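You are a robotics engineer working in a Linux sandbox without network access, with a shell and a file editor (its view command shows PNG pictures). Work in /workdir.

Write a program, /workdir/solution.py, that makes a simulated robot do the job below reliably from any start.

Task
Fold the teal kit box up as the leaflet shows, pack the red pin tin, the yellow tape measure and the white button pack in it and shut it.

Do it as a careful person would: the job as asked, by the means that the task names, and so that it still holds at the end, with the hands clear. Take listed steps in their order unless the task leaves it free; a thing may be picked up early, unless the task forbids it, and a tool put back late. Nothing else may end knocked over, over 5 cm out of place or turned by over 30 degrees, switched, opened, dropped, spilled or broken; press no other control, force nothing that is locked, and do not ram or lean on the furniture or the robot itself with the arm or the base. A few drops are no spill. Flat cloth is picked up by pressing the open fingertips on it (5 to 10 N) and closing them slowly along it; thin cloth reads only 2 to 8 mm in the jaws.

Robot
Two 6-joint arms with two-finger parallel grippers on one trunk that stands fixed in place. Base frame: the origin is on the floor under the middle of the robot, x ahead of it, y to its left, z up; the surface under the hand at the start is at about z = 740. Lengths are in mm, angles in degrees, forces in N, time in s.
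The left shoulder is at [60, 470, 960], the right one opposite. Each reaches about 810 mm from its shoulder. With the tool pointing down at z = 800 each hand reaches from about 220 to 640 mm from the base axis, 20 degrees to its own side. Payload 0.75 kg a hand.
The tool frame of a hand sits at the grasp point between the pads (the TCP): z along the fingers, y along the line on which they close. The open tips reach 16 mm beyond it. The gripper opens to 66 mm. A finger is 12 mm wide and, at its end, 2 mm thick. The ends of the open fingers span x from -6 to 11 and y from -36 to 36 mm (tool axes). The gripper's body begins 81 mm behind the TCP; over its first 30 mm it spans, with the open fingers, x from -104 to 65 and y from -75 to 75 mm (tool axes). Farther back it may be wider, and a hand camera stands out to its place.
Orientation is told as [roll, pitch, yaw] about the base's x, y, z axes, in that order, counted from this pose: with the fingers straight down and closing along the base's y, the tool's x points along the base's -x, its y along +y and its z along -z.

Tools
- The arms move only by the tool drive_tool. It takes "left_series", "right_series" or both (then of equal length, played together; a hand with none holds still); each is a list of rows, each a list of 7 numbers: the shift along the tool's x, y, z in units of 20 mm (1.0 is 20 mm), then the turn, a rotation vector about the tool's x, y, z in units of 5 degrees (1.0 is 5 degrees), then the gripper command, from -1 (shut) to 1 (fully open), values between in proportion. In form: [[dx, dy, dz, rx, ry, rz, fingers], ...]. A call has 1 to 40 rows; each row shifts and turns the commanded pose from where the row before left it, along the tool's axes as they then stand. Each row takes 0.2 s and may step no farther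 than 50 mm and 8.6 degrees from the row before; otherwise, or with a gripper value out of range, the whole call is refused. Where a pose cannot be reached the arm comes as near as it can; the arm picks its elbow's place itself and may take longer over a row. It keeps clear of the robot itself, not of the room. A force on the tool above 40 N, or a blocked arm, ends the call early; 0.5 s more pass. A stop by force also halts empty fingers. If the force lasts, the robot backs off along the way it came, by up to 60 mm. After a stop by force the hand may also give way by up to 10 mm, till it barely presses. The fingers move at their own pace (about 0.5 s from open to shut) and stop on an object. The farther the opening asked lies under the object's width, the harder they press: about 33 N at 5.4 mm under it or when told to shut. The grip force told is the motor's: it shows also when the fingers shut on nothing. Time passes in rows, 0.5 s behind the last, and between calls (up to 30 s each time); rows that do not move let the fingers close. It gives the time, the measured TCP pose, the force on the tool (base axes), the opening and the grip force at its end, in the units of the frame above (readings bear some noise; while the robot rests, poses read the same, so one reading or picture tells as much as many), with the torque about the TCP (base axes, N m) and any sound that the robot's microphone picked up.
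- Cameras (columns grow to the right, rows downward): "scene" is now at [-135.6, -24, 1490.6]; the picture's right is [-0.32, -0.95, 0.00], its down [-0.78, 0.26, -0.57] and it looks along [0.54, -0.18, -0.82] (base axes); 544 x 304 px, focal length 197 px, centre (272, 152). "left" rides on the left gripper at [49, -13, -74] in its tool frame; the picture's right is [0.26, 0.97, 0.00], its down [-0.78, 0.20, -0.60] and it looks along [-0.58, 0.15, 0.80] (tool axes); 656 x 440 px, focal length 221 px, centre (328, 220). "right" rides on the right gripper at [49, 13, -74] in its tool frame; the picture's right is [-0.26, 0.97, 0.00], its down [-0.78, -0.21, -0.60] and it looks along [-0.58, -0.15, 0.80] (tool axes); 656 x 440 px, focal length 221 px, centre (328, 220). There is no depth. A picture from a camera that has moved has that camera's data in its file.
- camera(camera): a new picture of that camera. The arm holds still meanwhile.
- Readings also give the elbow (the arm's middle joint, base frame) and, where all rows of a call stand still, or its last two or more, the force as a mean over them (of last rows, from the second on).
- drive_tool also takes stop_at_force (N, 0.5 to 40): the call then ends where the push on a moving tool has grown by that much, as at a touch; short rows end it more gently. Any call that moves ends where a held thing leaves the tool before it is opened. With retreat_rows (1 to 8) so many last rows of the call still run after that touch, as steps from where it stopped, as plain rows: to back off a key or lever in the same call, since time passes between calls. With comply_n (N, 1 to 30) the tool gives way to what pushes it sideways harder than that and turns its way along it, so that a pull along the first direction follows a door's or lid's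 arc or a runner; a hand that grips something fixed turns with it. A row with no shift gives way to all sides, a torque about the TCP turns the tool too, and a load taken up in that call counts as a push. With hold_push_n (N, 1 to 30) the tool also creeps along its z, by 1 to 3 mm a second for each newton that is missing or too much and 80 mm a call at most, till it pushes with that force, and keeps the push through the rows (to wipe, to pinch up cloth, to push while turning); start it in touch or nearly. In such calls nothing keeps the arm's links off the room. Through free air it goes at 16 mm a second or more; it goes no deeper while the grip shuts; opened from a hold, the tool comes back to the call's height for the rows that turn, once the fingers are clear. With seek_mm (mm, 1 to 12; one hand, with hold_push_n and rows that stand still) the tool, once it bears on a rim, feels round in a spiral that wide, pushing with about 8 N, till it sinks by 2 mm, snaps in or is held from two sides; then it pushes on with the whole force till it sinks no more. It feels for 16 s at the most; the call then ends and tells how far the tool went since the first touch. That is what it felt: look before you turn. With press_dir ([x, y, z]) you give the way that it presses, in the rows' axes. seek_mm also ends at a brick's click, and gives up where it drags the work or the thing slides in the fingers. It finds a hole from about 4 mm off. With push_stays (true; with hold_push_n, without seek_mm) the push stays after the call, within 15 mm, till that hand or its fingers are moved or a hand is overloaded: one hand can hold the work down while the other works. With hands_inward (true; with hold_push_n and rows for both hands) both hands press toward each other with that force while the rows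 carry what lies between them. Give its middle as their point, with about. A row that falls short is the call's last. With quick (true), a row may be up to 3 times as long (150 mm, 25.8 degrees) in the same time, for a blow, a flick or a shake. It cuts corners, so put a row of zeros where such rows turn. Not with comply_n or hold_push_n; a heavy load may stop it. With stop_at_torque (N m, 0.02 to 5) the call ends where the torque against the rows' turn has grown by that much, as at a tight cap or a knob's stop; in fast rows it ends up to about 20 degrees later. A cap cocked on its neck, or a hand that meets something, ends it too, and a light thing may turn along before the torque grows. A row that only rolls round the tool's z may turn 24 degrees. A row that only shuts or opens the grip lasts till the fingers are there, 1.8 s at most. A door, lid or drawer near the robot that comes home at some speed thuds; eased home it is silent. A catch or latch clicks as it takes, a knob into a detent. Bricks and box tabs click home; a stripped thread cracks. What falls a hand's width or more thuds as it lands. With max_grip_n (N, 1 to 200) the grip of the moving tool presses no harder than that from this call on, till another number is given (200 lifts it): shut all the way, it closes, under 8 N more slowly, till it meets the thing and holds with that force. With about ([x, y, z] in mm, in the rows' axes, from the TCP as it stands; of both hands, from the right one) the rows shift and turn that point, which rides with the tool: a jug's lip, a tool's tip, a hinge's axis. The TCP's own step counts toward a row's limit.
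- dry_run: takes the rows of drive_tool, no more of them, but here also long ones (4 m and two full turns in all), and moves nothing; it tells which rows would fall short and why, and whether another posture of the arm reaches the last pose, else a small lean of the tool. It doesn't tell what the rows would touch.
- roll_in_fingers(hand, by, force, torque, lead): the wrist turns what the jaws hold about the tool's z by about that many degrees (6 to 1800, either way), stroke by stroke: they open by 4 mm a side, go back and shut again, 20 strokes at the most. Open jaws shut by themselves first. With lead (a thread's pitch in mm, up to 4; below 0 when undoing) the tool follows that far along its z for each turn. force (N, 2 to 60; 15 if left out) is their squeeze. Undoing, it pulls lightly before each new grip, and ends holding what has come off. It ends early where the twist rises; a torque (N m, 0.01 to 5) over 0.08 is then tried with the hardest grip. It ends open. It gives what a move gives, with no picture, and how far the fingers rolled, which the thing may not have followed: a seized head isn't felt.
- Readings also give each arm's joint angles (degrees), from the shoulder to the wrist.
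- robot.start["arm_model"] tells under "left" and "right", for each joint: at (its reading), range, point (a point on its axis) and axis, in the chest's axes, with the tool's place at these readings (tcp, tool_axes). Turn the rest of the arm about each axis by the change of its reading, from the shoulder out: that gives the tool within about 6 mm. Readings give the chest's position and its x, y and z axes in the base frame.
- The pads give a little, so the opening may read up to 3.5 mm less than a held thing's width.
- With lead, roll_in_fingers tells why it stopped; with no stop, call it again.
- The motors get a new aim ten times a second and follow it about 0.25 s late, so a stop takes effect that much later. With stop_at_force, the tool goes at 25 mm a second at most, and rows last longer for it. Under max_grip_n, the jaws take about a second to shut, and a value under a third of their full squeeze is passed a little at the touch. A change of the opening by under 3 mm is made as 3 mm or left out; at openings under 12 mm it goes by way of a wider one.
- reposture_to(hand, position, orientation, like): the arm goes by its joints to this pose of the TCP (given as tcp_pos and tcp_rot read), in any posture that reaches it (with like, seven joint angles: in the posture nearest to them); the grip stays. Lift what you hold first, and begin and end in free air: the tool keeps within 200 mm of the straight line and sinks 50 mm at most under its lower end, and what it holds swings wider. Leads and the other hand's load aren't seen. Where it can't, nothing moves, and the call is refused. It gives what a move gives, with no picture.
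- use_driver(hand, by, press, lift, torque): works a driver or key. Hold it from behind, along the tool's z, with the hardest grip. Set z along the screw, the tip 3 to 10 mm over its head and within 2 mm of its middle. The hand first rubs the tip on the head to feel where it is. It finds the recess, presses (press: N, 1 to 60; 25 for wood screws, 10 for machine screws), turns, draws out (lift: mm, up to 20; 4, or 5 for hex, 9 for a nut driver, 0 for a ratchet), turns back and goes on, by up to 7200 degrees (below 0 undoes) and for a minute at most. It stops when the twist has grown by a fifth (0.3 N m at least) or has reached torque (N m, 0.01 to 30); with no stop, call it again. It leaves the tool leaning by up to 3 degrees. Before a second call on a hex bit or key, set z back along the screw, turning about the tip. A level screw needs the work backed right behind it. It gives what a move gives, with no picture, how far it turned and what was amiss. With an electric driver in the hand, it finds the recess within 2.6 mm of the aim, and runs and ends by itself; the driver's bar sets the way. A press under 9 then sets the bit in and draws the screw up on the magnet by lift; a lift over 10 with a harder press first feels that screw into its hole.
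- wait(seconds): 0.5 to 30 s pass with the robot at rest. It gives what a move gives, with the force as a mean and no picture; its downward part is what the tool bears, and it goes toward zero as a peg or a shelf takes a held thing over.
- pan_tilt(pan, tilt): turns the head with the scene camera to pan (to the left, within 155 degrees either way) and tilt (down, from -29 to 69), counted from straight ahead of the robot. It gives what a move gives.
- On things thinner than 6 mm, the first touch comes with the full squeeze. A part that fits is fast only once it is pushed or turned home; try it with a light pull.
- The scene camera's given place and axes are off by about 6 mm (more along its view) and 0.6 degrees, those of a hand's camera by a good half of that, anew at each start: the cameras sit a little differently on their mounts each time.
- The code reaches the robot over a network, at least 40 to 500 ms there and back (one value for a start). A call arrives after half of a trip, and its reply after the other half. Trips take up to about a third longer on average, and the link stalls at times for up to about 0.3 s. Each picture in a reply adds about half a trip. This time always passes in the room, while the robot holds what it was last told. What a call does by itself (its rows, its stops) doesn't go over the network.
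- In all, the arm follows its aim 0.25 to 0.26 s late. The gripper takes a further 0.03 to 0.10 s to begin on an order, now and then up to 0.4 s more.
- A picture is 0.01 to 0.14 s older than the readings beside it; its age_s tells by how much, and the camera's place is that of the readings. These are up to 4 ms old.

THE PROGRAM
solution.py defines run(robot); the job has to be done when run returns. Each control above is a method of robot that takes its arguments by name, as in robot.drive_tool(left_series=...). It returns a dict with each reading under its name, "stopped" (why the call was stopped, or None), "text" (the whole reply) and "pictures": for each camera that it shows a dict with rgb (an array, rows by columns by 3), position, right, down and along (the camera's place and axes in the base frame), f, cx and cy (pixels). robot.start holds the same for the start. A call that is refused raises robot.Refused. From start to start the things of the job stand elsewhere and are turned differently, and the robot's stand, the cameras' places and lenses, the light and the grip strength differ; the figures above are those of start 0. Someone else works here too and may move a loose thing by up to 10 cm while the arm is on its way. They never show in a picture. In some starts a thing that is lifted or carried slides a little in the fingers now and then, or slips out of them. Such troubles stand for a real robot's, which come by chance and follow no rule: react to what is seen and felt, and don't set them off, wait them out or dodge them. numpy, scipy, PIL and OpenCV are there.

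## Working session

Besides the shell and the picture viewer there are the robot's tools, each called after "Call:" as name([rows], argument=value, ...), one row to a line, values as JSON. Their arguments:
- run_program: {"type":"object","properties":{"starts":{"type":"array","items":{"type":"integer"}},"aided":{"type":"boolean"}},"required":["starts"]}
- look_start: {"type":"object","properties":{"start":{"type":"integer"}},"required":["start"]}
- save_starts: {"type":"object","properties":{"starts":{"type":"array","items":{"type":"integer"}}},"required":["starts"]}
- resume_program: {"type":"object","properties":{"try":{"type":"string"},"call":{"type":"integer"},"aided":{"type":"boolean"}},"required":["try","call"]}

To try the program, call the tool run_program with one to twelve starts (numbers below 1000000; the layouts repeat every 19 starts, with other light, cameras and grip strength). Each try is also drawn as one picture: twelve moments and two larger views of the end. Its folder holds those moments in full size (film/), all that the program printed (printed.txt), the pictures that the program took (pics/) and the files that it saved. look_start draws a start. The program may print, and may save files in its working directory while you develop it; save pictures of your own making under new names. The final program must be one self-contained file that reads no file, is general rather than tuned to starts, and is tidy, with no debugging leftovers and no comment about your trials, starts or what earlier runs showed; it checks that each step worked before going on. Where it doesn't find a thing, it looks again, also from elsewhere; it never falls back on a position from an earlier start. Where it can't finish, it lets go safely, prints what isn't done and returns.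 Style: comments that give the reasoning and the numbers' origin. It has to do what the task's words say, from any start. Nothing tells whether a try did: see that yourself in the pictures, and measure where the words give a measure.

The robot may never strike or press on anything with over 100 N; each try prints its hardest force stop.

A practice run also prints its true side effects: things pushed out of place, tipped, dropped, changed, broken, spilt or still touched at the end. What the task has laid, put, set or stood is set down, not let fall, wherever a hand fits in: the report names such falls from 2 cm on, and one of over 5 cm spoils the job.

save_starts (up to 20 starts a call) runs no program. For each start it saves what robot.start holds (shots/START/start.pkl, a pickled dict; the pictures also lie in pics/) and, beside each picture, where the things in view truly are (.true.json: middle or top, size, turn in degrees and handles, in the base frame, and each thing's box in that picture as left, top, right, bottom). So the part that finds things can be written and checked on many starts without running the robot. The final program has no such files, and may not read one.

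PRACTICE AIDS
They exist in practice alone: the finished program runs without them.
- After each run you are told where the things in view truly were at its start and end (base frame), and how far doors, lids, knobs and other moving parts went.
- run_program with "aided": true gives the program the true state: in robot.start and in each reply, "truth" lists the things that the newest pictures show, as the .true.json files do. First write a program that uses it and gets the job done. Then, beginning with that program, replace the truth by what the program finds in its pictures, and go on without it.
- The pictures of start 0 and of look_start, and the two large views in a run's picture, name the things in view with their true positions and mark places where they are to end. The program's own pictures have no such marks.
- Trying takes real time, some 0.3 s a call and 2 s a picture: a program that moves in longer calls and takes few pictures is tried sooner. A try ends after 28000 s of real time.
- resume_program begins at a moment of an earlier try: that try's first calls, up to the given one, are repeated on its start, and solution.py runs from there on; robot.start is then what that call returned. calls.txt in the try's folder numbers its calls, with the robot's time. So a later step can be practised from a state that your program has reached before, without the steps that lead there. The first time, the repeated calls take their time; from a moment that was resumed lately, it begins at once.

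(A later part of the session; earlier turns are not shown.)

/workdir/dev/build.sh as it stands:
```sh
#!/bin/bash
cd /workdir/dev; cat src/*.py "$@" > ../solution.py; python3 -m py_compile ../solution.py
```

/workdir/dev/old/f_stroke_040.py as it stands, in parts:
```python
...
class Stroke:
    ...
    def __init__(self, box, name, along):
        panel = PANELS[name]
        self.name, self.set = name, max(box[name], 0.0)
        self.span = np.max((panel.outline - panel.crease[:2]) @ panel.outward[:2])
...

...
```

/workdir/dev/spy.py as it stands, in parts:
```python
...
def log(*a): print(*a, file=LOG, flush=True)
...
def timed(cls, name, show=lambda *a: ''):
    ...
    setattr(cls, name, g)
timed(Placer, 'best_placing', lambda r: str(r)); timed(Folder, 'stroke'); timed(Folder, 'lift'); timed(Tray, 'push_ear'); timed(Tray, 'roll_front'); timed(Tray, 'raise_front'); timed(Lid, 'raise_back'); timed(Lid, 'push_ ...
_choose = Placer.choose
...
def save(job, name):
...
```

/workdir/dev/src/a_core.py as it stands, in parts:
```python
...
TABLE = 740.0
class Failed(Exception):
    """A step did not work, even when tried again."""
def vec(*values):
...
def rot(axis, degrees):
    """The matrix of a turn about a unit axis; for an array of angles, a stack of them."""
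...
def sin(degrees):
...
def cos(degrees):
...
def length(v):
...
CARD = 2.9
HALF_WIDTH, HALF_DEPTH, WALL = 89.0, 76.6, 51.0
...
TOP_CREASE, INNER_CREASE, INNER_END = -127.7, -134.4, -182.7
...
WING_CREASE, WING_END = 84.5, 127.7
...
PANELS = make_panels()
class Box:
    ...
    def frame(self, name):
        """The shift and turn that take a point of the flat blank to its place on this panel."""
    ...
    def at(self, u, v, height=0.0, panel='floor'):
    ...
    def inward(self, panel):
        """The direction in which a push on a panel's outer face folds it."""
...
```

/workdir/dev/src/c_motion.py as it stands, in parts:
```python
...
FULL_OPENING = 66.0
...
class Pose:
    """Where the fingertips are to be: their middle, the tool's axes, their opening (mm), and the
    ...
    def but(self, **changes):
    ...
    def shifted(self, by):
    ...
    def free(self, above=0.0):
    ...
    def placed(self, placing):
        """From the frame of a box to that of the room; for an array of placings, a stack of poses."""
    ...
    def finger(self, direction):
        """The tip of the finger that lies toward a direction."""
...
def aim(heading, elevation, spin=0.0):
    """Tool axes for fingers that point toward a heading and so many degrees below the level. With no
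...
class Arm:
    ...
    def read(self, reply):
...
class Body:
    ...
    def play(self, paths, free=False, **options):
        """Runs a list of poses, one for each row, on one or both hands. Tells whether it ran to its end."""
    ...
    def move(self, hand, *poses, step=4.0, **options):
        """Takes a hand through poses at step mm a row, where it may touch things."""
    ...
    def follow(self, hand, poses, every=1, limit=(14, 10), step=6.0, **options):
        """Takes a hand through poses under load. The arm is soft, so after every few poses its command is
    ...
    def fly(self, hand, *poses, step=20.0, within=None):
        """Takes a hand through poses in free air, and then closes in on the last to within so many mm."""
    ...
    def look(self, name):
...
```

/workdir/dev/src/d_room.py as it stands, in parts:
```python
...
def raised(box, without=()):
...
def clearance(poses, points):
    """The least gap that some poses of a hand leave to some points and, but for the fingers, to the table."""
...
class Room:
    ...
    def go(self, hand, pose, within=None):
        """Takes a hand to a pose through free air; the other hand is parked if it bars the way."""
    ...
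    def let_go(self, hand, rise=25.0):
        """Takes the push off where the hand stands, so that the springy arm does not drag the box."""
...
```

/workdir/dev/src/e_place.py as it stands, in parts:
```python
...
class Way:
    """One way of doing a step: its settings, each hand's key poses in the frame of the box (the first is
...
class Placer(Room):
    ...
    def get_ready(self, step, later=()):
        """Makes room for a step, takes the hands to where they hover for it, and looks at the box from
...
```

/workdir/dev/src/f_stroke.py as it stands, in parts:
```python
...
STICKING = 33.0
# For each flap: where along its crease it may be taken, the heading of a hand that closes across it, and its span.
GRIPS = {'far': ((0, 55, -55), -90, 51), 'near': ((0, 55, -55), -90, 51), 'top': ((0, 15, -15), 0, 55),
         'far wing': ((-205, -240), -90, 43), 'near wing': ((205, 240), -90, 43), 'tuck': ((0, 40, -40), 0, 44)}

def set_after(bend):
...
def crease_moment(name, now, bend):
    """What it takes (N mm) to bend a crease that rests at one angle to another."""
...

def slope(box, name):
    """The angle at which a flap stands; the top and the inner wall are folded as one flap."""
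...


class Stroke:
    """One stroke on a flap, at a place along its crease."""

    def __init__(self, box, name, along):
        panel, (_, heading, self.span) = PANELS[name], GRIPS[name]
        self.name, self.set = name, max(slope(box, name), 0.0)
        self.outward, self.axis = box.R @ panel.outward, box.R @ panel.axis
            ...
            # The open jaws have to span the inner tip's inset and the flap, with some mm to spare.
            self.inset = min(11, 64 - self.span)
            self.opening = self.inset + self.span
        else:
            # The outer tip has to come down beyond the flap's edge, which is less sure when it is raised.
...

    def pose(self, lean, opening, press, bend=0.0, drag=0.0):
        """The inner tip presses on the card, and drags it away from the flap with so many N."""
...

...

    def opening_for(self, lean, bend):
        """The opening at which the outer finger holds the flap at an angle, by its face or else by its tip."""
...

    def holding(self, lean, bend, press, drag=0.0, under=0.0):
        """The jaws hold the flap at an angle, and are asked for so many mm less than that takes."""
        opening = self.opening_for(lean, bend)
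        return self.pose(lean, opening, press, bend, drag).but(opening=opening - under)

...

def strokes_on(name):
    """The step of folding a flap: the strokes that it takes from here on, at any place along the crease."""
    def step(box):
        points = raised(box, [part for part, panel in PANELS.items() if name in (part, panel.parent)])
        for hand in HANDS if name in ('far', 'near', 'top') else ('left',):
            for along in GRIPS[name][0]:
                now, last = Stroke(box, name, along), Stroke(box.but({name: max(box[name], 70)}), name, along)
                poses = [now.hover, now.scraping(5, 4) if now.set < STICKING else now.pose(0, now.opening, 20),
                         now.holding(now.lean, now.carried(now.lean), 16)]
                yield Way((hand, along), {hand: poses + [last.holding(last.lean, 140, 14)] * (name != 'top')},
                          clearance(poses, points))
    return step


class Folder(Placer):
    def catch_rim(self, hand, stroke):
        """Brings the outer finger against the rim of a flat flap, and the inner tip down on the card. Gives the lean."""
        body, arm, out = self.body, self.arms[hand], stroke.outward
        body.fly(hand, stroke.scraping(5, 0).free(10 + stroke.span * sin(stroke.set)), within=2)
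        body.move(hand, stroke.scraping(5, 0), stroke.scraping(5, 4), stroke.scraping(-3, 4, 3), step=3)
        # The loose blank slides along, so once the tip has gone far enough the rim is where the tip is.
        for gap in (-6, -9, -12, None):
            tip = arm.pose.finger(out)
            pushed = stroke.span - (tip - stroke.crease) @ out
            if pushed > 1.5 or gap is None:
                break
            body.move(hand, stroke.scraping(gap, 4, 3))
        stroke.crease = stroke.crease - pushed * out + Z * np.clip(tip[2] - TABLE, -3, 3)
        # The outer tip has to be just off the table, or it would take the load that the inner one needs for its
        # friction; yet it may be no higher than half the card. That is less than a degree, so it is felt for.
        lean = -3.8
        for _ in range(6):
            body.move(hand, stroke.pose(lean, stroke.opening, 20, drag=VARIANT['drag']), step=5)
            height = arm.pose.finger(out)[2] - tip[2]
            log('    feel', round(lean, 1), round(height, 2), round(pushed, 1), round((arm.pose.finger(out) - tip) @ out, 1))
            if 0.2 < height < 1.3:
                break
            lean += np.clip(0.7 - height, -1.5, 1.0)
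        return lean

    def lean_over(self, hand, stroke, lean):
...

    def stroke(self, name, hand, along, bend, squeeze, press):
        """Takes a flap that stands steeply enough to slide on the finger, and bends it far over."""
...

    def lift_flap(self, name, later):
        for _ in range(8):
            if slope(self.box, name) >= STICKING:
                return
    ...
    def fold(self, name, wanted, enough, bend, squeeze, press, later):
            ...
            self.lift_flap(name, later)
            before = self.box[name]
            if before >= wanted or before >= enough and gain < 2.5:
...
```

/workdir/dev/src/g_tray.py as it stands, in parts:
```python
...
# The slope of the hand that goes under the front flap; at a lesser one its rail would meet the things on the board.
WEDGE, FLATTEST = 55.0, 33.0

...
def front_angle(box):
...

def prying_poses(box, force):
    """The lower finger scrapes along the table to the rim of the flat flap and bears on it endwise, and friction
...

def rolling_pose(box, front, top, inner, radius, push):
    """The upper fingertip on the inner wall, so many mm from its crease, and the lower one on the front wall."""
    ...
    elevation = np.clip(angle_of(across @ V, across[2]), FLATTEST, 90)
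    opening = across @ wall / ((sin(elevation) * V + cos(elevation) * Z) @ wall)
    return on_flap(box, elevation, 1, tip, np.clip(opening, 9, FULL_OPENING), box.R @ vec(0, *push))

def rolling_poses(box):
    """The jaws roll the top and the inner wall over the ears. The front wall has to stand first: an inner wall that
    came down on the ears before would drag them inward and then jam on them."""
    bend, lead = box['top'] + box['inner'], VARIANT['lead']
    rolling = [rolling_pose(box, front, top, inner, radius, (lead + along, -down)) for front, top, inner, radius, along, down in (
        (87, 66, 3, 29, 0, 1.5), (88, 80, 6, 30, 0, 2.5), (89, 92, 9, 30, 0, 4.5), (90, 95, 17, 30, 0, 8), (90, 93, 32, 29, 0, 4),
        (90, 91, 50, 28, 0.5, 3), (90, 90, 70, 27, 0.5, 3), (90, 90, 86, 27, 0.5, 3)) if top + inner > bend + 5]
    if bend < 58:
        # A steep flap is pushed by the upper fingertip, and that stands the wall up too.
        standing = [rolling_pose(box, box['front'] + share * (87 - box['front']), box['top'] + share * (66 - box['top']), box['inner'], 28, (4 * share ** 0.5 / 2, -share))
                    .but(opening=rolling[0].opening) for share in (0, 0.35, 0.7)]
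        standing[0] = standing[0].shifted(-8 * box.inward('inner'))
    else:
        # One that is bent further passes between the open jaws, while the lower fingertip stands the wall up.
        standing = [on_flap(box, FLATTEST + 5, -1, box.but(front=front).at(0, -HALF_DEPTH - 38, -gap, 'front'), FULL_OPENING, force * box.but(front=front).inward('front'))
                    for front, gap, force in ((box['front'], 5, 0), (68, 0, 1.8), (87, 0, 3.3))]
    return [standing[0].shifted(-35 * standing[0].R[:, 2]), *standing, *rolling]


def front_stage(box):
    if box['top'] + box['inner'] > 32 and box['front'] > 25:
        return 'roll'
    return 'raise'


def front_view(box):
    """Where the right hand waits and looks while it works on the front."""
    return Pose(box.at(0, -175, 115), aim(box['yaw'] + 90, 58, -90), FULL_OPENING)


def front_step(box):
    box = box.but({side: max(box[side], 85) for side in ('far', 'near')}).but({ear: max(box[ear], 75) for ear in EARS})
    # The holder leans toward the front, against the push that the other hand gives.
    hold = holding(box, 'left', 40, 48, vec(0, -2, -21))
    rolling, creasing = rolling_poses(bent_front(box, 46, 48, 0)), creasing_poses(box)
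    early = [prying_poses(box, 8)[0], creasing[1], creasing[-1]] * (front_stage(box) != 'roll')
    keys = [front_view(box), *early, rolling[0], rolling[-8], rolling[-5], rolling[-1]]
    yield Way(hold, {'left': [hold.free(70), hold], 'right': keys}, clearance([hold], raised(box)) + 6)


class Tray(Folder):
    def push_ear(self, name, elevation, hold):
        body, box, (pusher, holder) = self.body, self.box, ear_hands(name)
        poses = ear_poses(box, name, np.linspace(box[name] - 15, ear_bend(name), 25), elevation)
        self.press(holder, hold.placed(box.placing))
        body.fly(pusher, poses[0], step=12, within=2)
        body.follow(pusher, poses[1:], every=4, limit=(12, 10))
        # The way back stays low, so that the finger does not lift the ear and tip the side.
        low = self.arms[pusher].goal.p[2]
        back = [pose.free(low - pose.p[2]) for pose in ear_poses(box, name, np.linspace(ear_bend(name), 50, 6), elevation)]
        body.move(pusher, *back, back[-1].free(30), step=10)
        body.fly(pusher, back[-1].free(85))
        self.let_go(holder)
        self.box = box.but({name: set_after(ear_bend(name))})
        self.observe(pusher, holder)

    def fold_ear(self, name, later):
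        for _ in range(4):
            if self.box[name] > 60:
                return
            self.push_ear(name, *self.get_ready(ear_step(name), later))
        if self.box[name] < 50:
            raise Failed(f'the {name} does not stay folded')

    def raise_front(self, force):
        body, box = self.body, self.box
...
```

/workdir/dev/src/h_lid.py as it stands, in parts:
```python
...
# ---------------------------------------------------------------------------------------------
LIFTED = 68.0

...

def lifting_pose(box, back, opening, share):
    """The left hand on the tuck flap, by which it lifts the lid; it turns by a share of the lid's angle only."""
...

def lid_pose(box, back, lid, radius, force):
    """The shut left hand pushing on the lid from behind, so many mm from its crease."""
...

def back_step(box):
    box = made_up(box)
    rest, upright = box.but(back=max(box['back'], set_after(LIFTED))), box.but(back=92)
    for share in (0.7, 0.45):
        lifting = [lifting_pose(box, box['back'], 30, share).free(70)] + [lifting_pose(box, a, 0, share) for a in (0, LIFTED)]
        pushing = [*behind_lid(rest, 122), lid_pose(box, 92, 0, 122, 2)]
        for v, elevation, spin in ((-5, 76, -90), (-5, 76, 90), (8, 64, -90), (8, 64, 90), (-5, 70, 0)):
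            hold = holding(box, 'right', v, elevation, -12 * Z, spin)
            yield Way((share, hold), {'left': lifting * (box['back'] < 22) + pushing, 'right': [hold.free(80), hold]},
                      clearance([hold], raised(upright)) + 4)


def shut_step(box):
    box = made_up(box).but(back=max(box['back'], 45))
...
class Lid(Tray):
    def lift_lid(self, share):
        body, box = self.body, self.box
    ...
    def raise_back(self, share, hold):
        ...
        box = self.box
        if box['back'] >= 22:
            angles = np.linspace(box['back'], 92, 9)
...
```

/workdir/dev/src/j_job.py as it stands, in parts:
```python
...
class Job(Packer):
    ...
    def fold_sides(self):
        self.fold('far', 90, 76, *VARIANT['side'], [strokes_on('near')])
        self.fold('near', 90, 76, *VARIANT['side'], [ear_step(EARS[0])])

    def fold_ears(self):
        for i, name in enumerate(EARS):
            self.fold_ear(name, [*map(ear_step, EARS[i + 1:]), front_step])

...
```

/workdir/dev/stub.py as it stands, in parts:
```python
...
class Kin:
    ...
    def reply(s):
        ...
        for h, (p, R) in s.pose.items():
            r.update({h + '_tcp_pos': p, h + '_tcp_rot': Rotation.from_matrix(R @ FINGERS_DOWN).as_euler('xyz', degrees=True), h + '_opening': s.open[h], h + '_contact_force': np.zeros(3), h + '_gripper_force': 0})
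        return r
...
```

```bash
cd /workdir/dev; cp src/f_stroke.py old/f_stroke_041.py; cp src/g_tray.py old/g_tray_040.py; cp src/h_lid.py old/h_lid_040.py
python3 - <<'E'
import re
p='/workdir/dev/src/f_stroke.py'; s=open(p).read()
s=s.replace("""GRIPS = {'far': ((0, 55, -55), -90, 51), 'near': ((0, 55, -55), -90, 51), 'top': ((0, 15, -15), 0, 55),
""","""GRIPS = {'far': ((0, 55, -55), -90, 51), 'near': ((0, 55, -55), -90, 51),
""")
s=s.replace("""# For each flap: where""","""# A fingertip sinks into what it presses on by 1 mm for 17 N. With the outer tip so much lower than the inner
# one (mm), it bears two thirds of the load, and so reaches down to the very bottom of a flat flap's rim.
DIP = 3.5
# For each flap: where""")
a=s.index("def slope(box"); b=s.index("class Stroke:"); s=s[:a]+s[b:]
s=s.replace("max(slope(box, name), 0.0)","max(box[name], 0.0)")
s=s.replace("""            self.inset = min(11, 64 - self.span)
            self.opening = self.inset + self.span
""","""            self.inset = 11
            self.opening = self.inset + self.span + 3.5
""")
a=s.index("    def pose(self, lean"); b=s.index("    def opening_for")
s=s[:a]+'''    def pose(self, lean, opening, press, bend=0.0, drag=0.0, outer=0.0):
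        """The inner tip is on the card, and the hand drags away from the flap with so many N. The outer tip
        bears a share of the press."""
        turn = rot(self.axis, lean)
        half = turn @ self.outward * opening / 2
        # As the flap leans over, the outer tip's push passes ever nearer to the inner tip.
        moment = crease_moment(self.name, self.set, bend) * np.clip(1 + self.inset * cos(bend) / 40, 0, 1)
        return Pose(self.crease - self.inset * self.outward + half, turn @ self.upright, opening,
                    -press * Z - drag * self.outward, np.cross(half, press * Z) * (1 - 2 * outer) + self.axis * moment)

'''+s[b:]
s=s.replace('''    def holding(self, lean, bend, press, drag=0.0, under=0.0):''','''    def holding(self, lean, bend, press, drag=0.0, under=0.0, outer=0.0):''')
s=s.replace("return self.pose(lean, opening, press, bend, drag).but","return self.pose(lean, opening, press, bend, drag, outer).but")
a=s.index("def strokes_on"); b=s.index("    def stroke(self")
s=s[:a]+'''def strokes_on(name):
    """The step of folding a flap: the strokes that it takes from here on, at any place along the crease."""
    def step(box):
        points = raised(box, [part for part, panel in PANELS.items() if name in (part, panel.parent)])
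        for hand in HANDS if name in ('far', 'near') else ('left',):
            for along in GRIPS[name][0]:
                now, last = Stroke(box, name, along), Stroke(box.but({name: max(box[name], 70)}), name, along)
                poses = [now.hover, now.pose(-3, now.opening, 20, outer=0.5), now.holding(now.lean, now.carried(now.lean), 16),
                         last.holding(last.lean, 140, 14)]
                yield Way((hand, along), {hand: poses}, clearance(poses, points))
    return step


class Folder(Placer):
    def set_astride(self, hand, stroke):
        """Sets the fingertips down on both sides of a low flap. Gives the lean and the press, or None if it is stopped."""
        body, arm = self.body, self.arms[hand]
        lean, press = -np.degrees(DIP / stroke.opening), 13
        for again in (False, True, True):
            if not body.move(hand, stroke.pose(lean, stroke.opening, press, outer=0.67), step=4):
                return None
            lack = DIP - (arm.pose.finger(-stroke.outward) - arm.pose.finger(stroke.outward))[2]
            log('    astride', round(lean, 1), round(press, 1), 'lack', round(lack, 2))
            if again and abs(lack) < 0.3 or stroke.set > 5:
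                break
            # The force that is read includes the joints' friction, and must stay well under the robot's stop at 40 N.
            lean, press = lean - np.clip(1.3 * lack, -1.2, 1.2), np.clip(press + 33 - length(arm.force), 13, 20)
        return lean, max(press, 17)

    def lean_over(self, hand, stroke, lean, press):
        """The inner tip pulls the rim against the outer finger, and the jaws squeeze it so hard that friction
        lifts it as the hand leans. Tells whether it came along."""
        path = [stroke.holding(lean + more, stroke.set, press, 3, under, outer) for more, under, outer in
                [(0, 3, 0.67)] * 4 + [(0.7, 3, 0.4), (1.4, 8, 0.15), (1.4, 8, 0.15), (2.2, 8, 0), (3.2, 8, 0)]]
        path += [stroke.holding(a, stroke.carried(a), press - a / 12, 3, 8) for a in stroke.lean * np.linspace(0.2, 1, 12) ** 2]
        done = self.body.play({hand: path}, max_grip_n=VARIANT['G'])
        return done and self.body.reply[hand + '_gripper_force'] > 2

    def lift(self, name, hand, along):
        """Raises a flap from the table. Each lean leaves it higher, so the next catches its rim further up on the finger."""
        body, stroke, misses = self.body, Stroke(self.box, name, along), 0
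        start = stroke.pose(-3, stroke.opening, 0)
        body.fly(hand, start.free(10 + stroke.span * sin(stroke.set)), within=1.5)
        body.move(hand, start, step=4)
        while stroke.set < STICKING and misses < 2:
            astride = self.set_astride(hand, stroke)
            if astride is None:
                break
            held = self.lean_over(hand, stroke, *astride)
            body.move(hand, *[stroke.holding(a, stroke.carried(a), 13).but(opening=FULL_OPENING) for a in (stroke.lean - 6, 25)],
                      stroke.pose(3, FULL_OPENING, 13), step=20)
            if held:
                stroke.set = set_after(stroke.carried(stroke.lean))
            misses += not held
        self.let_go(hand, 8)
        body.fly(hand, stroke.hover)
        self.box = self.box.but({name: stroke.set})
        self.observe(hand)

'''+s[b:]
s=s.replace("slope(self.box, name)","self.box[name]")
open(p,'w').write(s)

p='/workdir/dev/src/g_tray.py'; s=open(p).read()
s=s.replace("WEDGE, FLATTEST = 55.0, 33.0","WEDGE, FLATTEST = 48.0, 33.0")
a=s.index("def prying_poses"); b=s.index("def rolling_pose(")
s=s[:a]+'''def front_view(box):
    """Where the right hand waits and looks while it works on the front."""
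    return Pose(box.at(0, -175, 125), aim(box['yaw'] + 90, 58, -90), FULL_OPENING)


def floor_hold(box):
    """The left hand holding the floor down. It leans toward the front, against the push that the other hand gives."""
    return holding(box, 'left', 40, 48, vec(0, -1.5, -18))


def with_ears(box):
    """The box as it will be once its sides and ears are folded."""
    return box.but({side: max(box[side], 80) for side in ('far', 'near')}).but({ear: max(box[ear], 70) for ear in EARS})


def wedge_pose(box):
    """The lower fingertip of the right hand under the rim of the front flap."""
    rim = box.at(0, INNER_END, 0, 'inner')
    tip = rim + 11 * box.R[:, 1] + Z * (max(rim[2] - 16, TABLE + 2.5) - rim[2])
    return on_flap(box, WEDGE, -1, tip, 42, 0 * Z)


def raising_pose(box, front, force):
    """The lower fingertip pushing on the inner wall. Of the flap's three creases the first is farthest away, so that one gives."""
    bent = bent_front(box, front, 2.5 * force, 2 * force)
    return on_flap(box, WEDGE, -1, bent.at(0, INNER_END + 13, 0, 'inner'), 42, force * bent.inward('inner'))


def raise_step(box):
    box = with_ears(box)
    hold, wedge = floor_hold(box), wedge_pose(box)
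    right = [front_view(box), wedge.shifted(-26 * Y), wedge, raising_pose(box, 80, 1.5)]
    for elevation in (80, 65):
        for side, s in (('far', 1), ('near', -1)):
            pinch = Pose(box.at(s * (HALF_WIDTH + 28), 0, CARD / 2, side), aim(box['yaw'] - 90, elevation), 28)
            yield Way(pinch, {'left': [pinch.free(70), pinch, hold], 'right': right},
                      min(clearance([pinch], raised(box, [side])), clearance([hold], raised(box))) + 6)


def creasing_poses(box):
    """The upper fingertip bears on the inside of the front wall, 10 mm from its top, and the lower finger levers the
    rest of the flap over. That loads the top's first crease by a seventh more than its second, so that one gives.
    It has to be the first: a crease that has given stays the softer one, and a top that lags leaves the tabs too high."""
    poses = []
    for share in np.linspace(0, 1, 8):
        bent = box.but(front=box['front'] + (20 - box['front']) * share)
        force = np.interp(share, [0, 0.3, 0.45, 0.6], [0, 3.5, 6, 4.2])
        poses.append(on_flap(box, bent['front'] + 12 + 63 * share, 1, bent.at(0, TOP_CREASE + 10, CARD, 'front'), 16,
                             -force * bent.inward('front')))
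    return poses


def around_flap(box, depth):
    """The open jaws on both sides of the inner wall, their tips so many mm beyond its rim."""
    R = aim(box['yaw'] + 90, max(front_angle(box), FLATTEST), -90)
    return Pose(box.at(0, INNER_END, CARD / 2, 'inner') + depth * R[:, 2], R, 34)


def crease_step(box):
    box = with_ears(box).but(front=box['front'] if box['front'] > 20 else 40)
    hold, poses = floor_hold(box), creasing_poses(box)
    yield Way((), {'left': [hold.free(70), hold], 'right': [front_view(box), around_flap(box, -15), poses[0], poses[-1]]},
              clearance([hold], raised(box)) + 6)


'''+s[b:]
a=s.index("def rolling_poses"); b=s.index("class Tray")
s=s[:a]+'''def rolling_poses(box):
    """The jaws roll the top and the inner wall over the ears. The front wall has to stand first: an inner wall that
    came down on the ears before would drag them inward and then jam on them."""
    bend, lead = box['top'] + box['inner'], VARIANT['lead']
    rolling = [rolling_pose(box, front, top, inner, radius, (lead + along, -down)) for front, top, inner, radius, along, down in (
        (87, 66, 3, 29, -1, 1.5), (88, 80, 6, 30, 0, 2.5), (89, 92, 9, 30, 0, 4.5), (90, 95, 17, 30, 0, 8), (90, 93, 32, 29, 0, 4),
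        (90, 91, 50, 28, 0.5, 3), (90, 90, 70, 27, 0.5, 3), (90, 90, 86, 27, 0.5, 3)) if top + inner > bend + 5]
    if bend < 58:
        # A steep flap is pushed by the upper fingertip, and that stands the wall up too.
        standing = [rolling_pose(box, box['front'] + share * (86 - box['front']), box['top'] + share * 12, box['inner'], 28, (1.7 * share ** 0.5, 0))
                    .but(opening=rolling[0].opening) for share in (0, 0.33, 0.67, 1)]
        standing = [pose.shifted((pose.opening - width) / 2 * pose.R[:, 1] * -np.sign(pose.R[2, 1])) for pose, width in zip(standing, [
            rolling_pose(box, box['front'] + share * (86 - box['front']), box['top'] + share * 12, box['inner'], 28, (0, 0)).opening
            for share in (0, 0.33, 0.67, 1)])]
        standing[0] = standing[0].shifted(-8 * box.inward('inner'))
    else:
        # One that is bent further passes between the open jaws, while the lower fingertip stands the wall up.
        standing = [on_flap(box, FLATTEST + 5, -1, box.but(front=front).at(0, -HALF_DEPTH - 38, -gap, 'front'), FULL_OPENING, force * box.but(front=front).inward('front'))
                    for front, gap, force in ((box['front'], 5, 0), (68, 0, 1.8), (87, 0, 3.3))]
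    return [standing[0].shifted(-35 * standing[0].R[:, 2]), *standing, *rolling]


def roll_step(box):
    box = with_ears(box)
    hold, poses = floor_hold(box), rolling_poses(box if box['top'] + box['inner'] > 15 else bent_front(box, 33, 33, 0))
    yield Way((), {'left': [hold.free(70), hold], 'right': [front_view(box), poses[0], poses[1], poses[-5], poses[-1]]},
              clearance([hold], raised(box)) + 6)


def straighten_step(side):
    def step(box):
        box = with_ears(box)
        for hand in HANDS:
            stroke = Stroke(box, side, 0)
            poses = [stroke.hover, stroke.pose(8, stroke.opening, 10), stroke.holding(12, 95, 10)]
            yield Way(hand, {hand: poses}, clearance(poses, raised(box, [side])))
    return step


'''+s[b:]
a=s.index("    def raise_front")
s=s[:a]+'''    def straighten(self, side, hand):
        """Folding the ears pulls a side outward; a light push sets it upright again."""
        body, stroke = self.body, Stroke(self.box, side, 0)
        start = stroke.pose(8, stroke.opening, 0)
        body.fly(hand, start.free(60), within=2)
        body.fly(hand, start.free(10), step=12, within=3)
        body.move(hand, start, stroke.pose(12, stroke.opening, 10), step=4)
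        body.play({hand: [stroke.holding(12, 94, 10, under=2)] * 6}, max_grip_n=6)
        body.move(hand, stroke.pose(12, stroke.opening, 8), start, start.free(10), step=5)
        body.fly(hand, stroke.hover)
        self.box = self.box.but({side: max(self.box[side], 87)})
        self.observe(hand)

    def raise_front(self, pinch):
        """The flat flap offers no hold. So the left hand tips the blank up by a side, and the right puts a finger under it."""
        body, box, V = self.body, self.box, self.box.R[:, 1]
        wedge, pinch = wedge_pose(box), pinch.placed(box.placing)
        body.fly('right', wedge.shifted(-34 * V).free(30), wedge.shifted(-26 * V), within=2)
        if box.at(0, INNER_END, 0, 'inner')[2] < TABLE + 14:
            shut = pinch.but(opening=0)
            body.fly('left', pinch.free(32), pinch, step=12)
            body.play({'left': [shut] * 6}, max_grip_n=12)
            body.move('left', shut.free(42), step=10)
            body.fly('right', wedge, step=8, within=2.5)
            body.move('left', shut.free(3), pinch.free(3), pinch.free(4), pinch.free(50), step=8)
        else:
            body.fly('right', wedge, step=8)
        self.press('left', floor_hold(box))
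        body.follow('right', [raising_pose(box, a, 1.6) for a in np.linspace(box['front'] + 6, 80, 9)], every=3, limit=(5, 6), step=8)
        self.box = box.but(front=set_after(80))
        back = [raising_pose(box, a, 0) for a in (65, 50, 34)]
        body.move('right', *back, back[-1].shifted(-30 * back[-1].R[:, 2]), step=12)

    def crease_top(self):
        body, box = self.body, self.box
        self.press('left', floor_hold(box))
        body.fly('right', around_flap(box, -15), within=2)
        body.fly('right', around_flap(box, 62), step=12, within=2.5)
        body.follow('right', creasing_poses(box), every=2, limit=(8, 8), step=9)
        self.box = bent_front(box, 32, 33, box['inner'])
        body.move('right', around_flap(self.box, 56), around_flap(self.box, -15), step=12)

    def roll_front(self):
        body, arm, poses = self.body, self.arms['right'], rolling_poses(self.box)
        self.press('left', floor_hold(self.box))
        body.fly('right', poses[0].free(30), poses[0], poses[1], step=14, within=2)
        body.heard = ''
        if body.follow('right', poses[2:], limit=(6, 6), step=6, max_grip_n=20):
            body.look('left')
            pinch = poses[-1].but(opening=0)
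            for down, squeeze in VARIANT['pinch']:
                if 'click' not in body.heard:
                    body.play({'right': body.path('right', [pinch.but(push=pinch.push * [1, 1, 0] - down * Z).shifted(arm.ahead)], 4)}, max_grip_n=squeeze)
                    body.play({'right': [arm.goal] * 3})
        loose = arm.pose.but(opening=24)
        body.move('right', loose, loose.but(opening=50), step=6)
        body.move('right', loose.but(opening=60).free(55), step=10)
        self.box = bent_front(self.box, 90, 90, 90) if 'click' in body.heard else bent_front(self.box, 46, 46, 46)

    def lock_front(self):
        done, sides = [], [straighten_step(side) for side in ('far', 'near')]
        while front_angle(self.box) < 250:
            leaning = [side for side in ('far', 'near') if self.box[side] < 86.5 and done.count(side) <= done.count('roll')]
            if self.box['front'] < 22 and self.box['top'] + self.box['inner'] < 15:
                stage = 'raise'
            elif self.box['top'] + self.box['inner'] < 15:
                stage = 'crease'
            else:
                stage = leaning[0] if leaning else 'roll'
            if done.count(stage) > VARIANT['tries']:
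                raise Failed('the front wall does not lock')
            done.append(stage)
            if stage in leaning:
                self.straighten(stage, self.get_ready(straighten_step(stage), [roll_step, *sides]))
                continue
            if stage == 'raise':
                self.raise_front(self.get_ready(raise_step, [crease_step, roll_step, *sides]))
            elif stage == 'crease':
                self.get_ready(crease_step, [roll_step, *sides])
                self.crease_top()
            else:
                self.get_ready(roll_step)
                self.roll_front()
            self.body.fly('right', front_view(self.box))
            self.let_go('left', 70)
            self.observe(*HANDS)
'''
open(p,'w').write(s)
E
grep -n "standing" src/g_tray.py
```

```text
158:        standing = [rolling_pose(box, box['front'] + share * (86 - box['front']), box['top'] + share * 12, box['inner'], 28, (1.7 * share ** 0.5, 0))
160:        standing = [pose.shifted((pose.opening - width) / 2 * pose.R[:, 1] * -np.sign(pose.R[2, 1])) for pose, width in zip(standing, [
163:        standing[0] = standing[0].shifted(-8 * box.inward('inner'))
166:        standing = [on_flap(box, FLATTEST + 5, -1, box.but(front=front).at(0, -HALF_DEPTH - 38, -gap, 'front'), FULL_OPENING, force * box.but(front=front).inward('front'))
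168:    return [standing[0].shifted(-35 * standing[0].R[:, 2]), *standing, *rolling]
```

```bash
cd /workdir/dev; python3 - <<'E'
p='/workdir/dev/src/g_tray.py'; s=open(p).read()
a=s.index("        standing = [rolling_pose(box, box['front'] + share"); b=s.index("        standing[0] = standing[0].shifted(-8")
s=s[:a]+'''        standing = [rolling_pose(box, box['front'] + share * (86 - box['front']), box['top'] + share * 12, box['inner'], 28,
                                 (1.7 * share ** 0.5, 0), rolling[0].opening) for share in (0, 0.33, 0.67, 1)]
'''+s[b:]
s=s.replace("def rolling_pose(box, front, top, inner, radius, push):","def rolling_pose(box, front, top, inner, radius, push, opening=None):")
s=s.replace("    opening = across @ wall / ((sin","    opening = opening or across @ wall / ((sin")
open(p,'w').write(s)

p='/workdir/dev/src/h_lid.py'; s=open(p).read()
s=s.replace("LIFTED = 68.0","LIFTED = 58.0")
a=s.index("def lifting_pose"); b=s.index("def lid_pose")
s=s[:a]+'''def lifting_pose(box, wing, back, opening):
    """The left hand on a wing, by which it lifts the lid. It pulls outward as well, so that the lid's own crease stays straight."""
    bent, s = box.but(back=back), np.sign(PANELS[wing].outward[0])
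    R = aim(box['yaw'] - 90, 62 + back + box['lid'])
    pull = (1.8 * bent.inward('back') + 2.5 * bent.frame('back')[1][:, 1]) * (back > box['back'])
    return Pose(bent.at(s * (WING_CREASE + 22), 195, CARD / 2, wing), R, opening, pull)


'''+s[b:]
a=s.index("def back_step"); b=s.index("def shut_step")
s=s[:a]+'''def back_step(box):
    box = made_up(box)
    rest, upright = box.but(back=max(box['back'], set_after(LIFTED))), box.but(back=92)
    pushing = [*behind_lid(rest, 122), lid_pose(box, 92, 0, 122, 2)]
    for wing in ('far wing', 'near wing'):
        lifting = [lifting_pose(box, wing, box['back'], 28).free(70)] + [lifting_pose(box, wing, a, 0) for a in (0, LIFTED)]
        for v, elevation, spin in ((20, 56, -90), (8, 64, -90), (20, 56, 0), (-5, 76, -90), (-5, 70, 0)):
            hold = holding(box, 'right', v, elevation, -14 * Z, spin)
            yield Way((wing, hold), {'left': lifting * (box['back'] < 18) + pushing, 'right': [hold.free(80), hold]},
                      clearance([hold], raised(upright)) + 4)


'''+s[b:]
a=s.index("    def lift_lid"); b=s.index("        box = self.box\n        if box['back'] >= 22")
s=s[:a]+'''    def lift_lid(self, wing):
        body, box = self.body, self.box
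        start = lifting_pose(box, wing, box['back'], 28)
        body.fly('left', start.free(32), within=2)
        body.fly('left', start, step=10)
        body.play({'left': [start.but(opening=0)] * 6}, max_grip_n=14)
        body.follow('left', [lifting_pose(box, wing, a, 0) for a in np.linspace(box['back'], LIFTED, 9)[1:]], every=4, limit=(6, 6), step=12)
        down = [lifting_pose(box, wing, a, 0).free() for a in np.linspace(LIFTED, set_after(LIFTED), 4)]
        loose = down[-1].but(opening=30)
        body.move('left', *down, loose, loose, loose.shifted(-55 * loose.R[:, 2]), step=12)
        self.box = box.but(back=set_after(LIFTED))

    def raise_back(self, wing, hold):
        body = self.body
        self.press('right', hold.placed(self.box.placing))
        if self.box['back'] < 18:
            self.lift_lid(wing)
            self.go('left', behind_lid(self.box, 122)[0])
            self.observe('left')
'''+s[b:]
s=s.replace("if box['back'] >= 22:","if box['back'] >= 18:")
open(p,'w').write(s)

p='/workdir/dev/src/j_job.py'; s=open(p).read()
s=s.replace("'far', 90, 76","'far', 87, 76").replace("'near', 90, 76","'near', 87, 76").replace("front_step]","raise_step, roll_step]")
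open(p,'w').write(s)
p='/workdir/dev/spy.py'; s=open(p).read()
s=s.replace("timed(Tray, 'roll_front');","timed(Tray, 'roll_front'); timed(Tray, 'crease_top'); timed(Tray, 'straighten');")
open(p,'w').write(s)
p='/workdir/dev/stub.py'; s=open(p).read()
s=s.replace("h + '_gripper_force': 0","h + '_gripper_force': 5")
open(p,'w').write(s)
E
echo "VARIANT = dict(side=(170, 200, 24), lead=3, pinch=((3, 14), (10, 22), (18, 30)), tries=1, tuck=(88, 84, 165), limit=1250, G=10)" > variant.py
cat > r.py <<'E'
def run(robot):
    job = begin(robot); stages(job)
E
./build.sh spy.py truth.py variant.py r.py && time bash all.sh
```

```text
0 foot 487 calls 353 t 837 pics 90 cpu 20 [278. 157.   0.] [[318,160,-5],[384,220,0],[330,160,-5],[336,140,5],[318,120,-5],[318,120,-15],[318,100,-15]]
1 foot 467 calls 349 t 840 pics 87 cpu 17 [302. 161.  16.] [[372,340,-15],[312,180,5],[336,120,0],[336,120,5],[354,100,-5],[342,80,-5]]
2 foot 604 calls 324 t 757 pics 73 cpu 14 [453.  83.   5.] [[432,100,5],[408,80,-10],[390,60,-10]]
3 foot 494 calls 331 t 773 pics 79 cpu 11 [343.  57.  18.] [[372,120,10],[360,40,5],[324,60,-5],[336,60,-10]]
4 foot 469 calls 345 t 858 pics 86 cpu 15 [300.   7.  26.] [[312,0,15],[366,300,-20],[330,200,-5],[318,120,10],[330,120,5],[312,120,-15]]
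5 foot 554 calls 324 t 766 pics 73 cpu 14 [403. 144.  -7.] [[342,100,5],[354,100,-5],[354,80,-5]]
6 foot 484 calls 340 t 822 pics 82 cpu 17 [287.  42. -17.] [[318,40,-5],[378,180,0],[330,120,5],[354,100,-5],[354,80,-5]]
7 foot 471 calls 365 t 903 pics 96 cpu 22 [293.  81.  -5.] [[312,80,15],[366,340,-20],[306,200,5],[324,220,-5],[318,140,10],[288,140,-5],[312,160,-15],[312,100,-10]]
8 foot 524 calls 334 t 791 pics 79 cpu 18 [341. 162.  -5.] [[384,160,0],[360,140,-5],[342,120,-10],[330,100,-10]]
16 foot 536 calls 323 t 774 pics 73 cpu 15 [385. 117.  -4.] [[330,100,25],[378,80,0],[372,60,0]]
9 foot 474 calls 331 t 796 pics 78 cpu 12 [304.  22.  27.] [[300,60,25],[366,-40,15],[354,40,5],[372,40,0]]
10 foot 481 calls 341 t 825 pics 84 cpu 16 [273. 165. -20.] [[324,160,0],[378,260,0],[336,160,0],[300,140,-5],[312,120,-15]]
11 foot 605 calls 324 t 760 pics 73 cpu 14 [454.  84.   8.] [[432,100,5],[396,80,-15],[396,60,-15]]
12 foot 532 calls 314 t 731 pics 70 cpu 13 [381.  90.  17.] [[384,80,0],[372,60,0]]
13 foot 525 calls 341 t 801 pics 83 cpu 18 [374. 157.   1.] [[384,160,0],[360,140,0],[324,160,-5],[312,140,-15],[318,100,-15]]
14 foot 474 calls 339 t 826 pics 82 cpu 13 [272.  -2.   3.] [[300,120,-5],[306,120,20],[366,-40,15],[354,20,5],[372,20,0]]
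15 foot 474 calls 349 t 847 pics 87 cpu 19 [285.  55.  11.] [[306,80,20],[372,320,-15],[306,200,5],[336,120,0],[354,100,-5],[348,80,-5]]
17 foot 487 calls 354 t 859 pics 91 cpu 22 [289.  34.   8.] [[318,20,5],[378,180,5],[330,180,-5],[318,120,10],[336,120,5],[354,100,-5],[354,80,-5]]
18 foot 485 calls 365 t 885 pics 97 cpu 27 [282. 136. -15.] [[324,140,0],[372,140,10],[324,180,0],[354,140,5],[276,180,-5],[264,160,-5],[288,160,-20],[312,100,-10]]
real	2m43.867s
user	4m48.968s
sys	0m6.930s
```

```bash
cd /workdir/dev; cat > r.py <<'E'
def run(robot):
    n = layout_of(robot); VARIANT.update(limit=640, G={12: 10, 16: 8, 2: 12, 5: 10, 11: 8, 3: 12}[n])
    job = begin(robot); save(job, 'survey')
    if n in (11, 3): stages(job, 'fold_flaps', 'stand_back')
    else: stages(job)
E
./build.sh spy.py truth.py variant.py r.py
```

```text
(no output)
```

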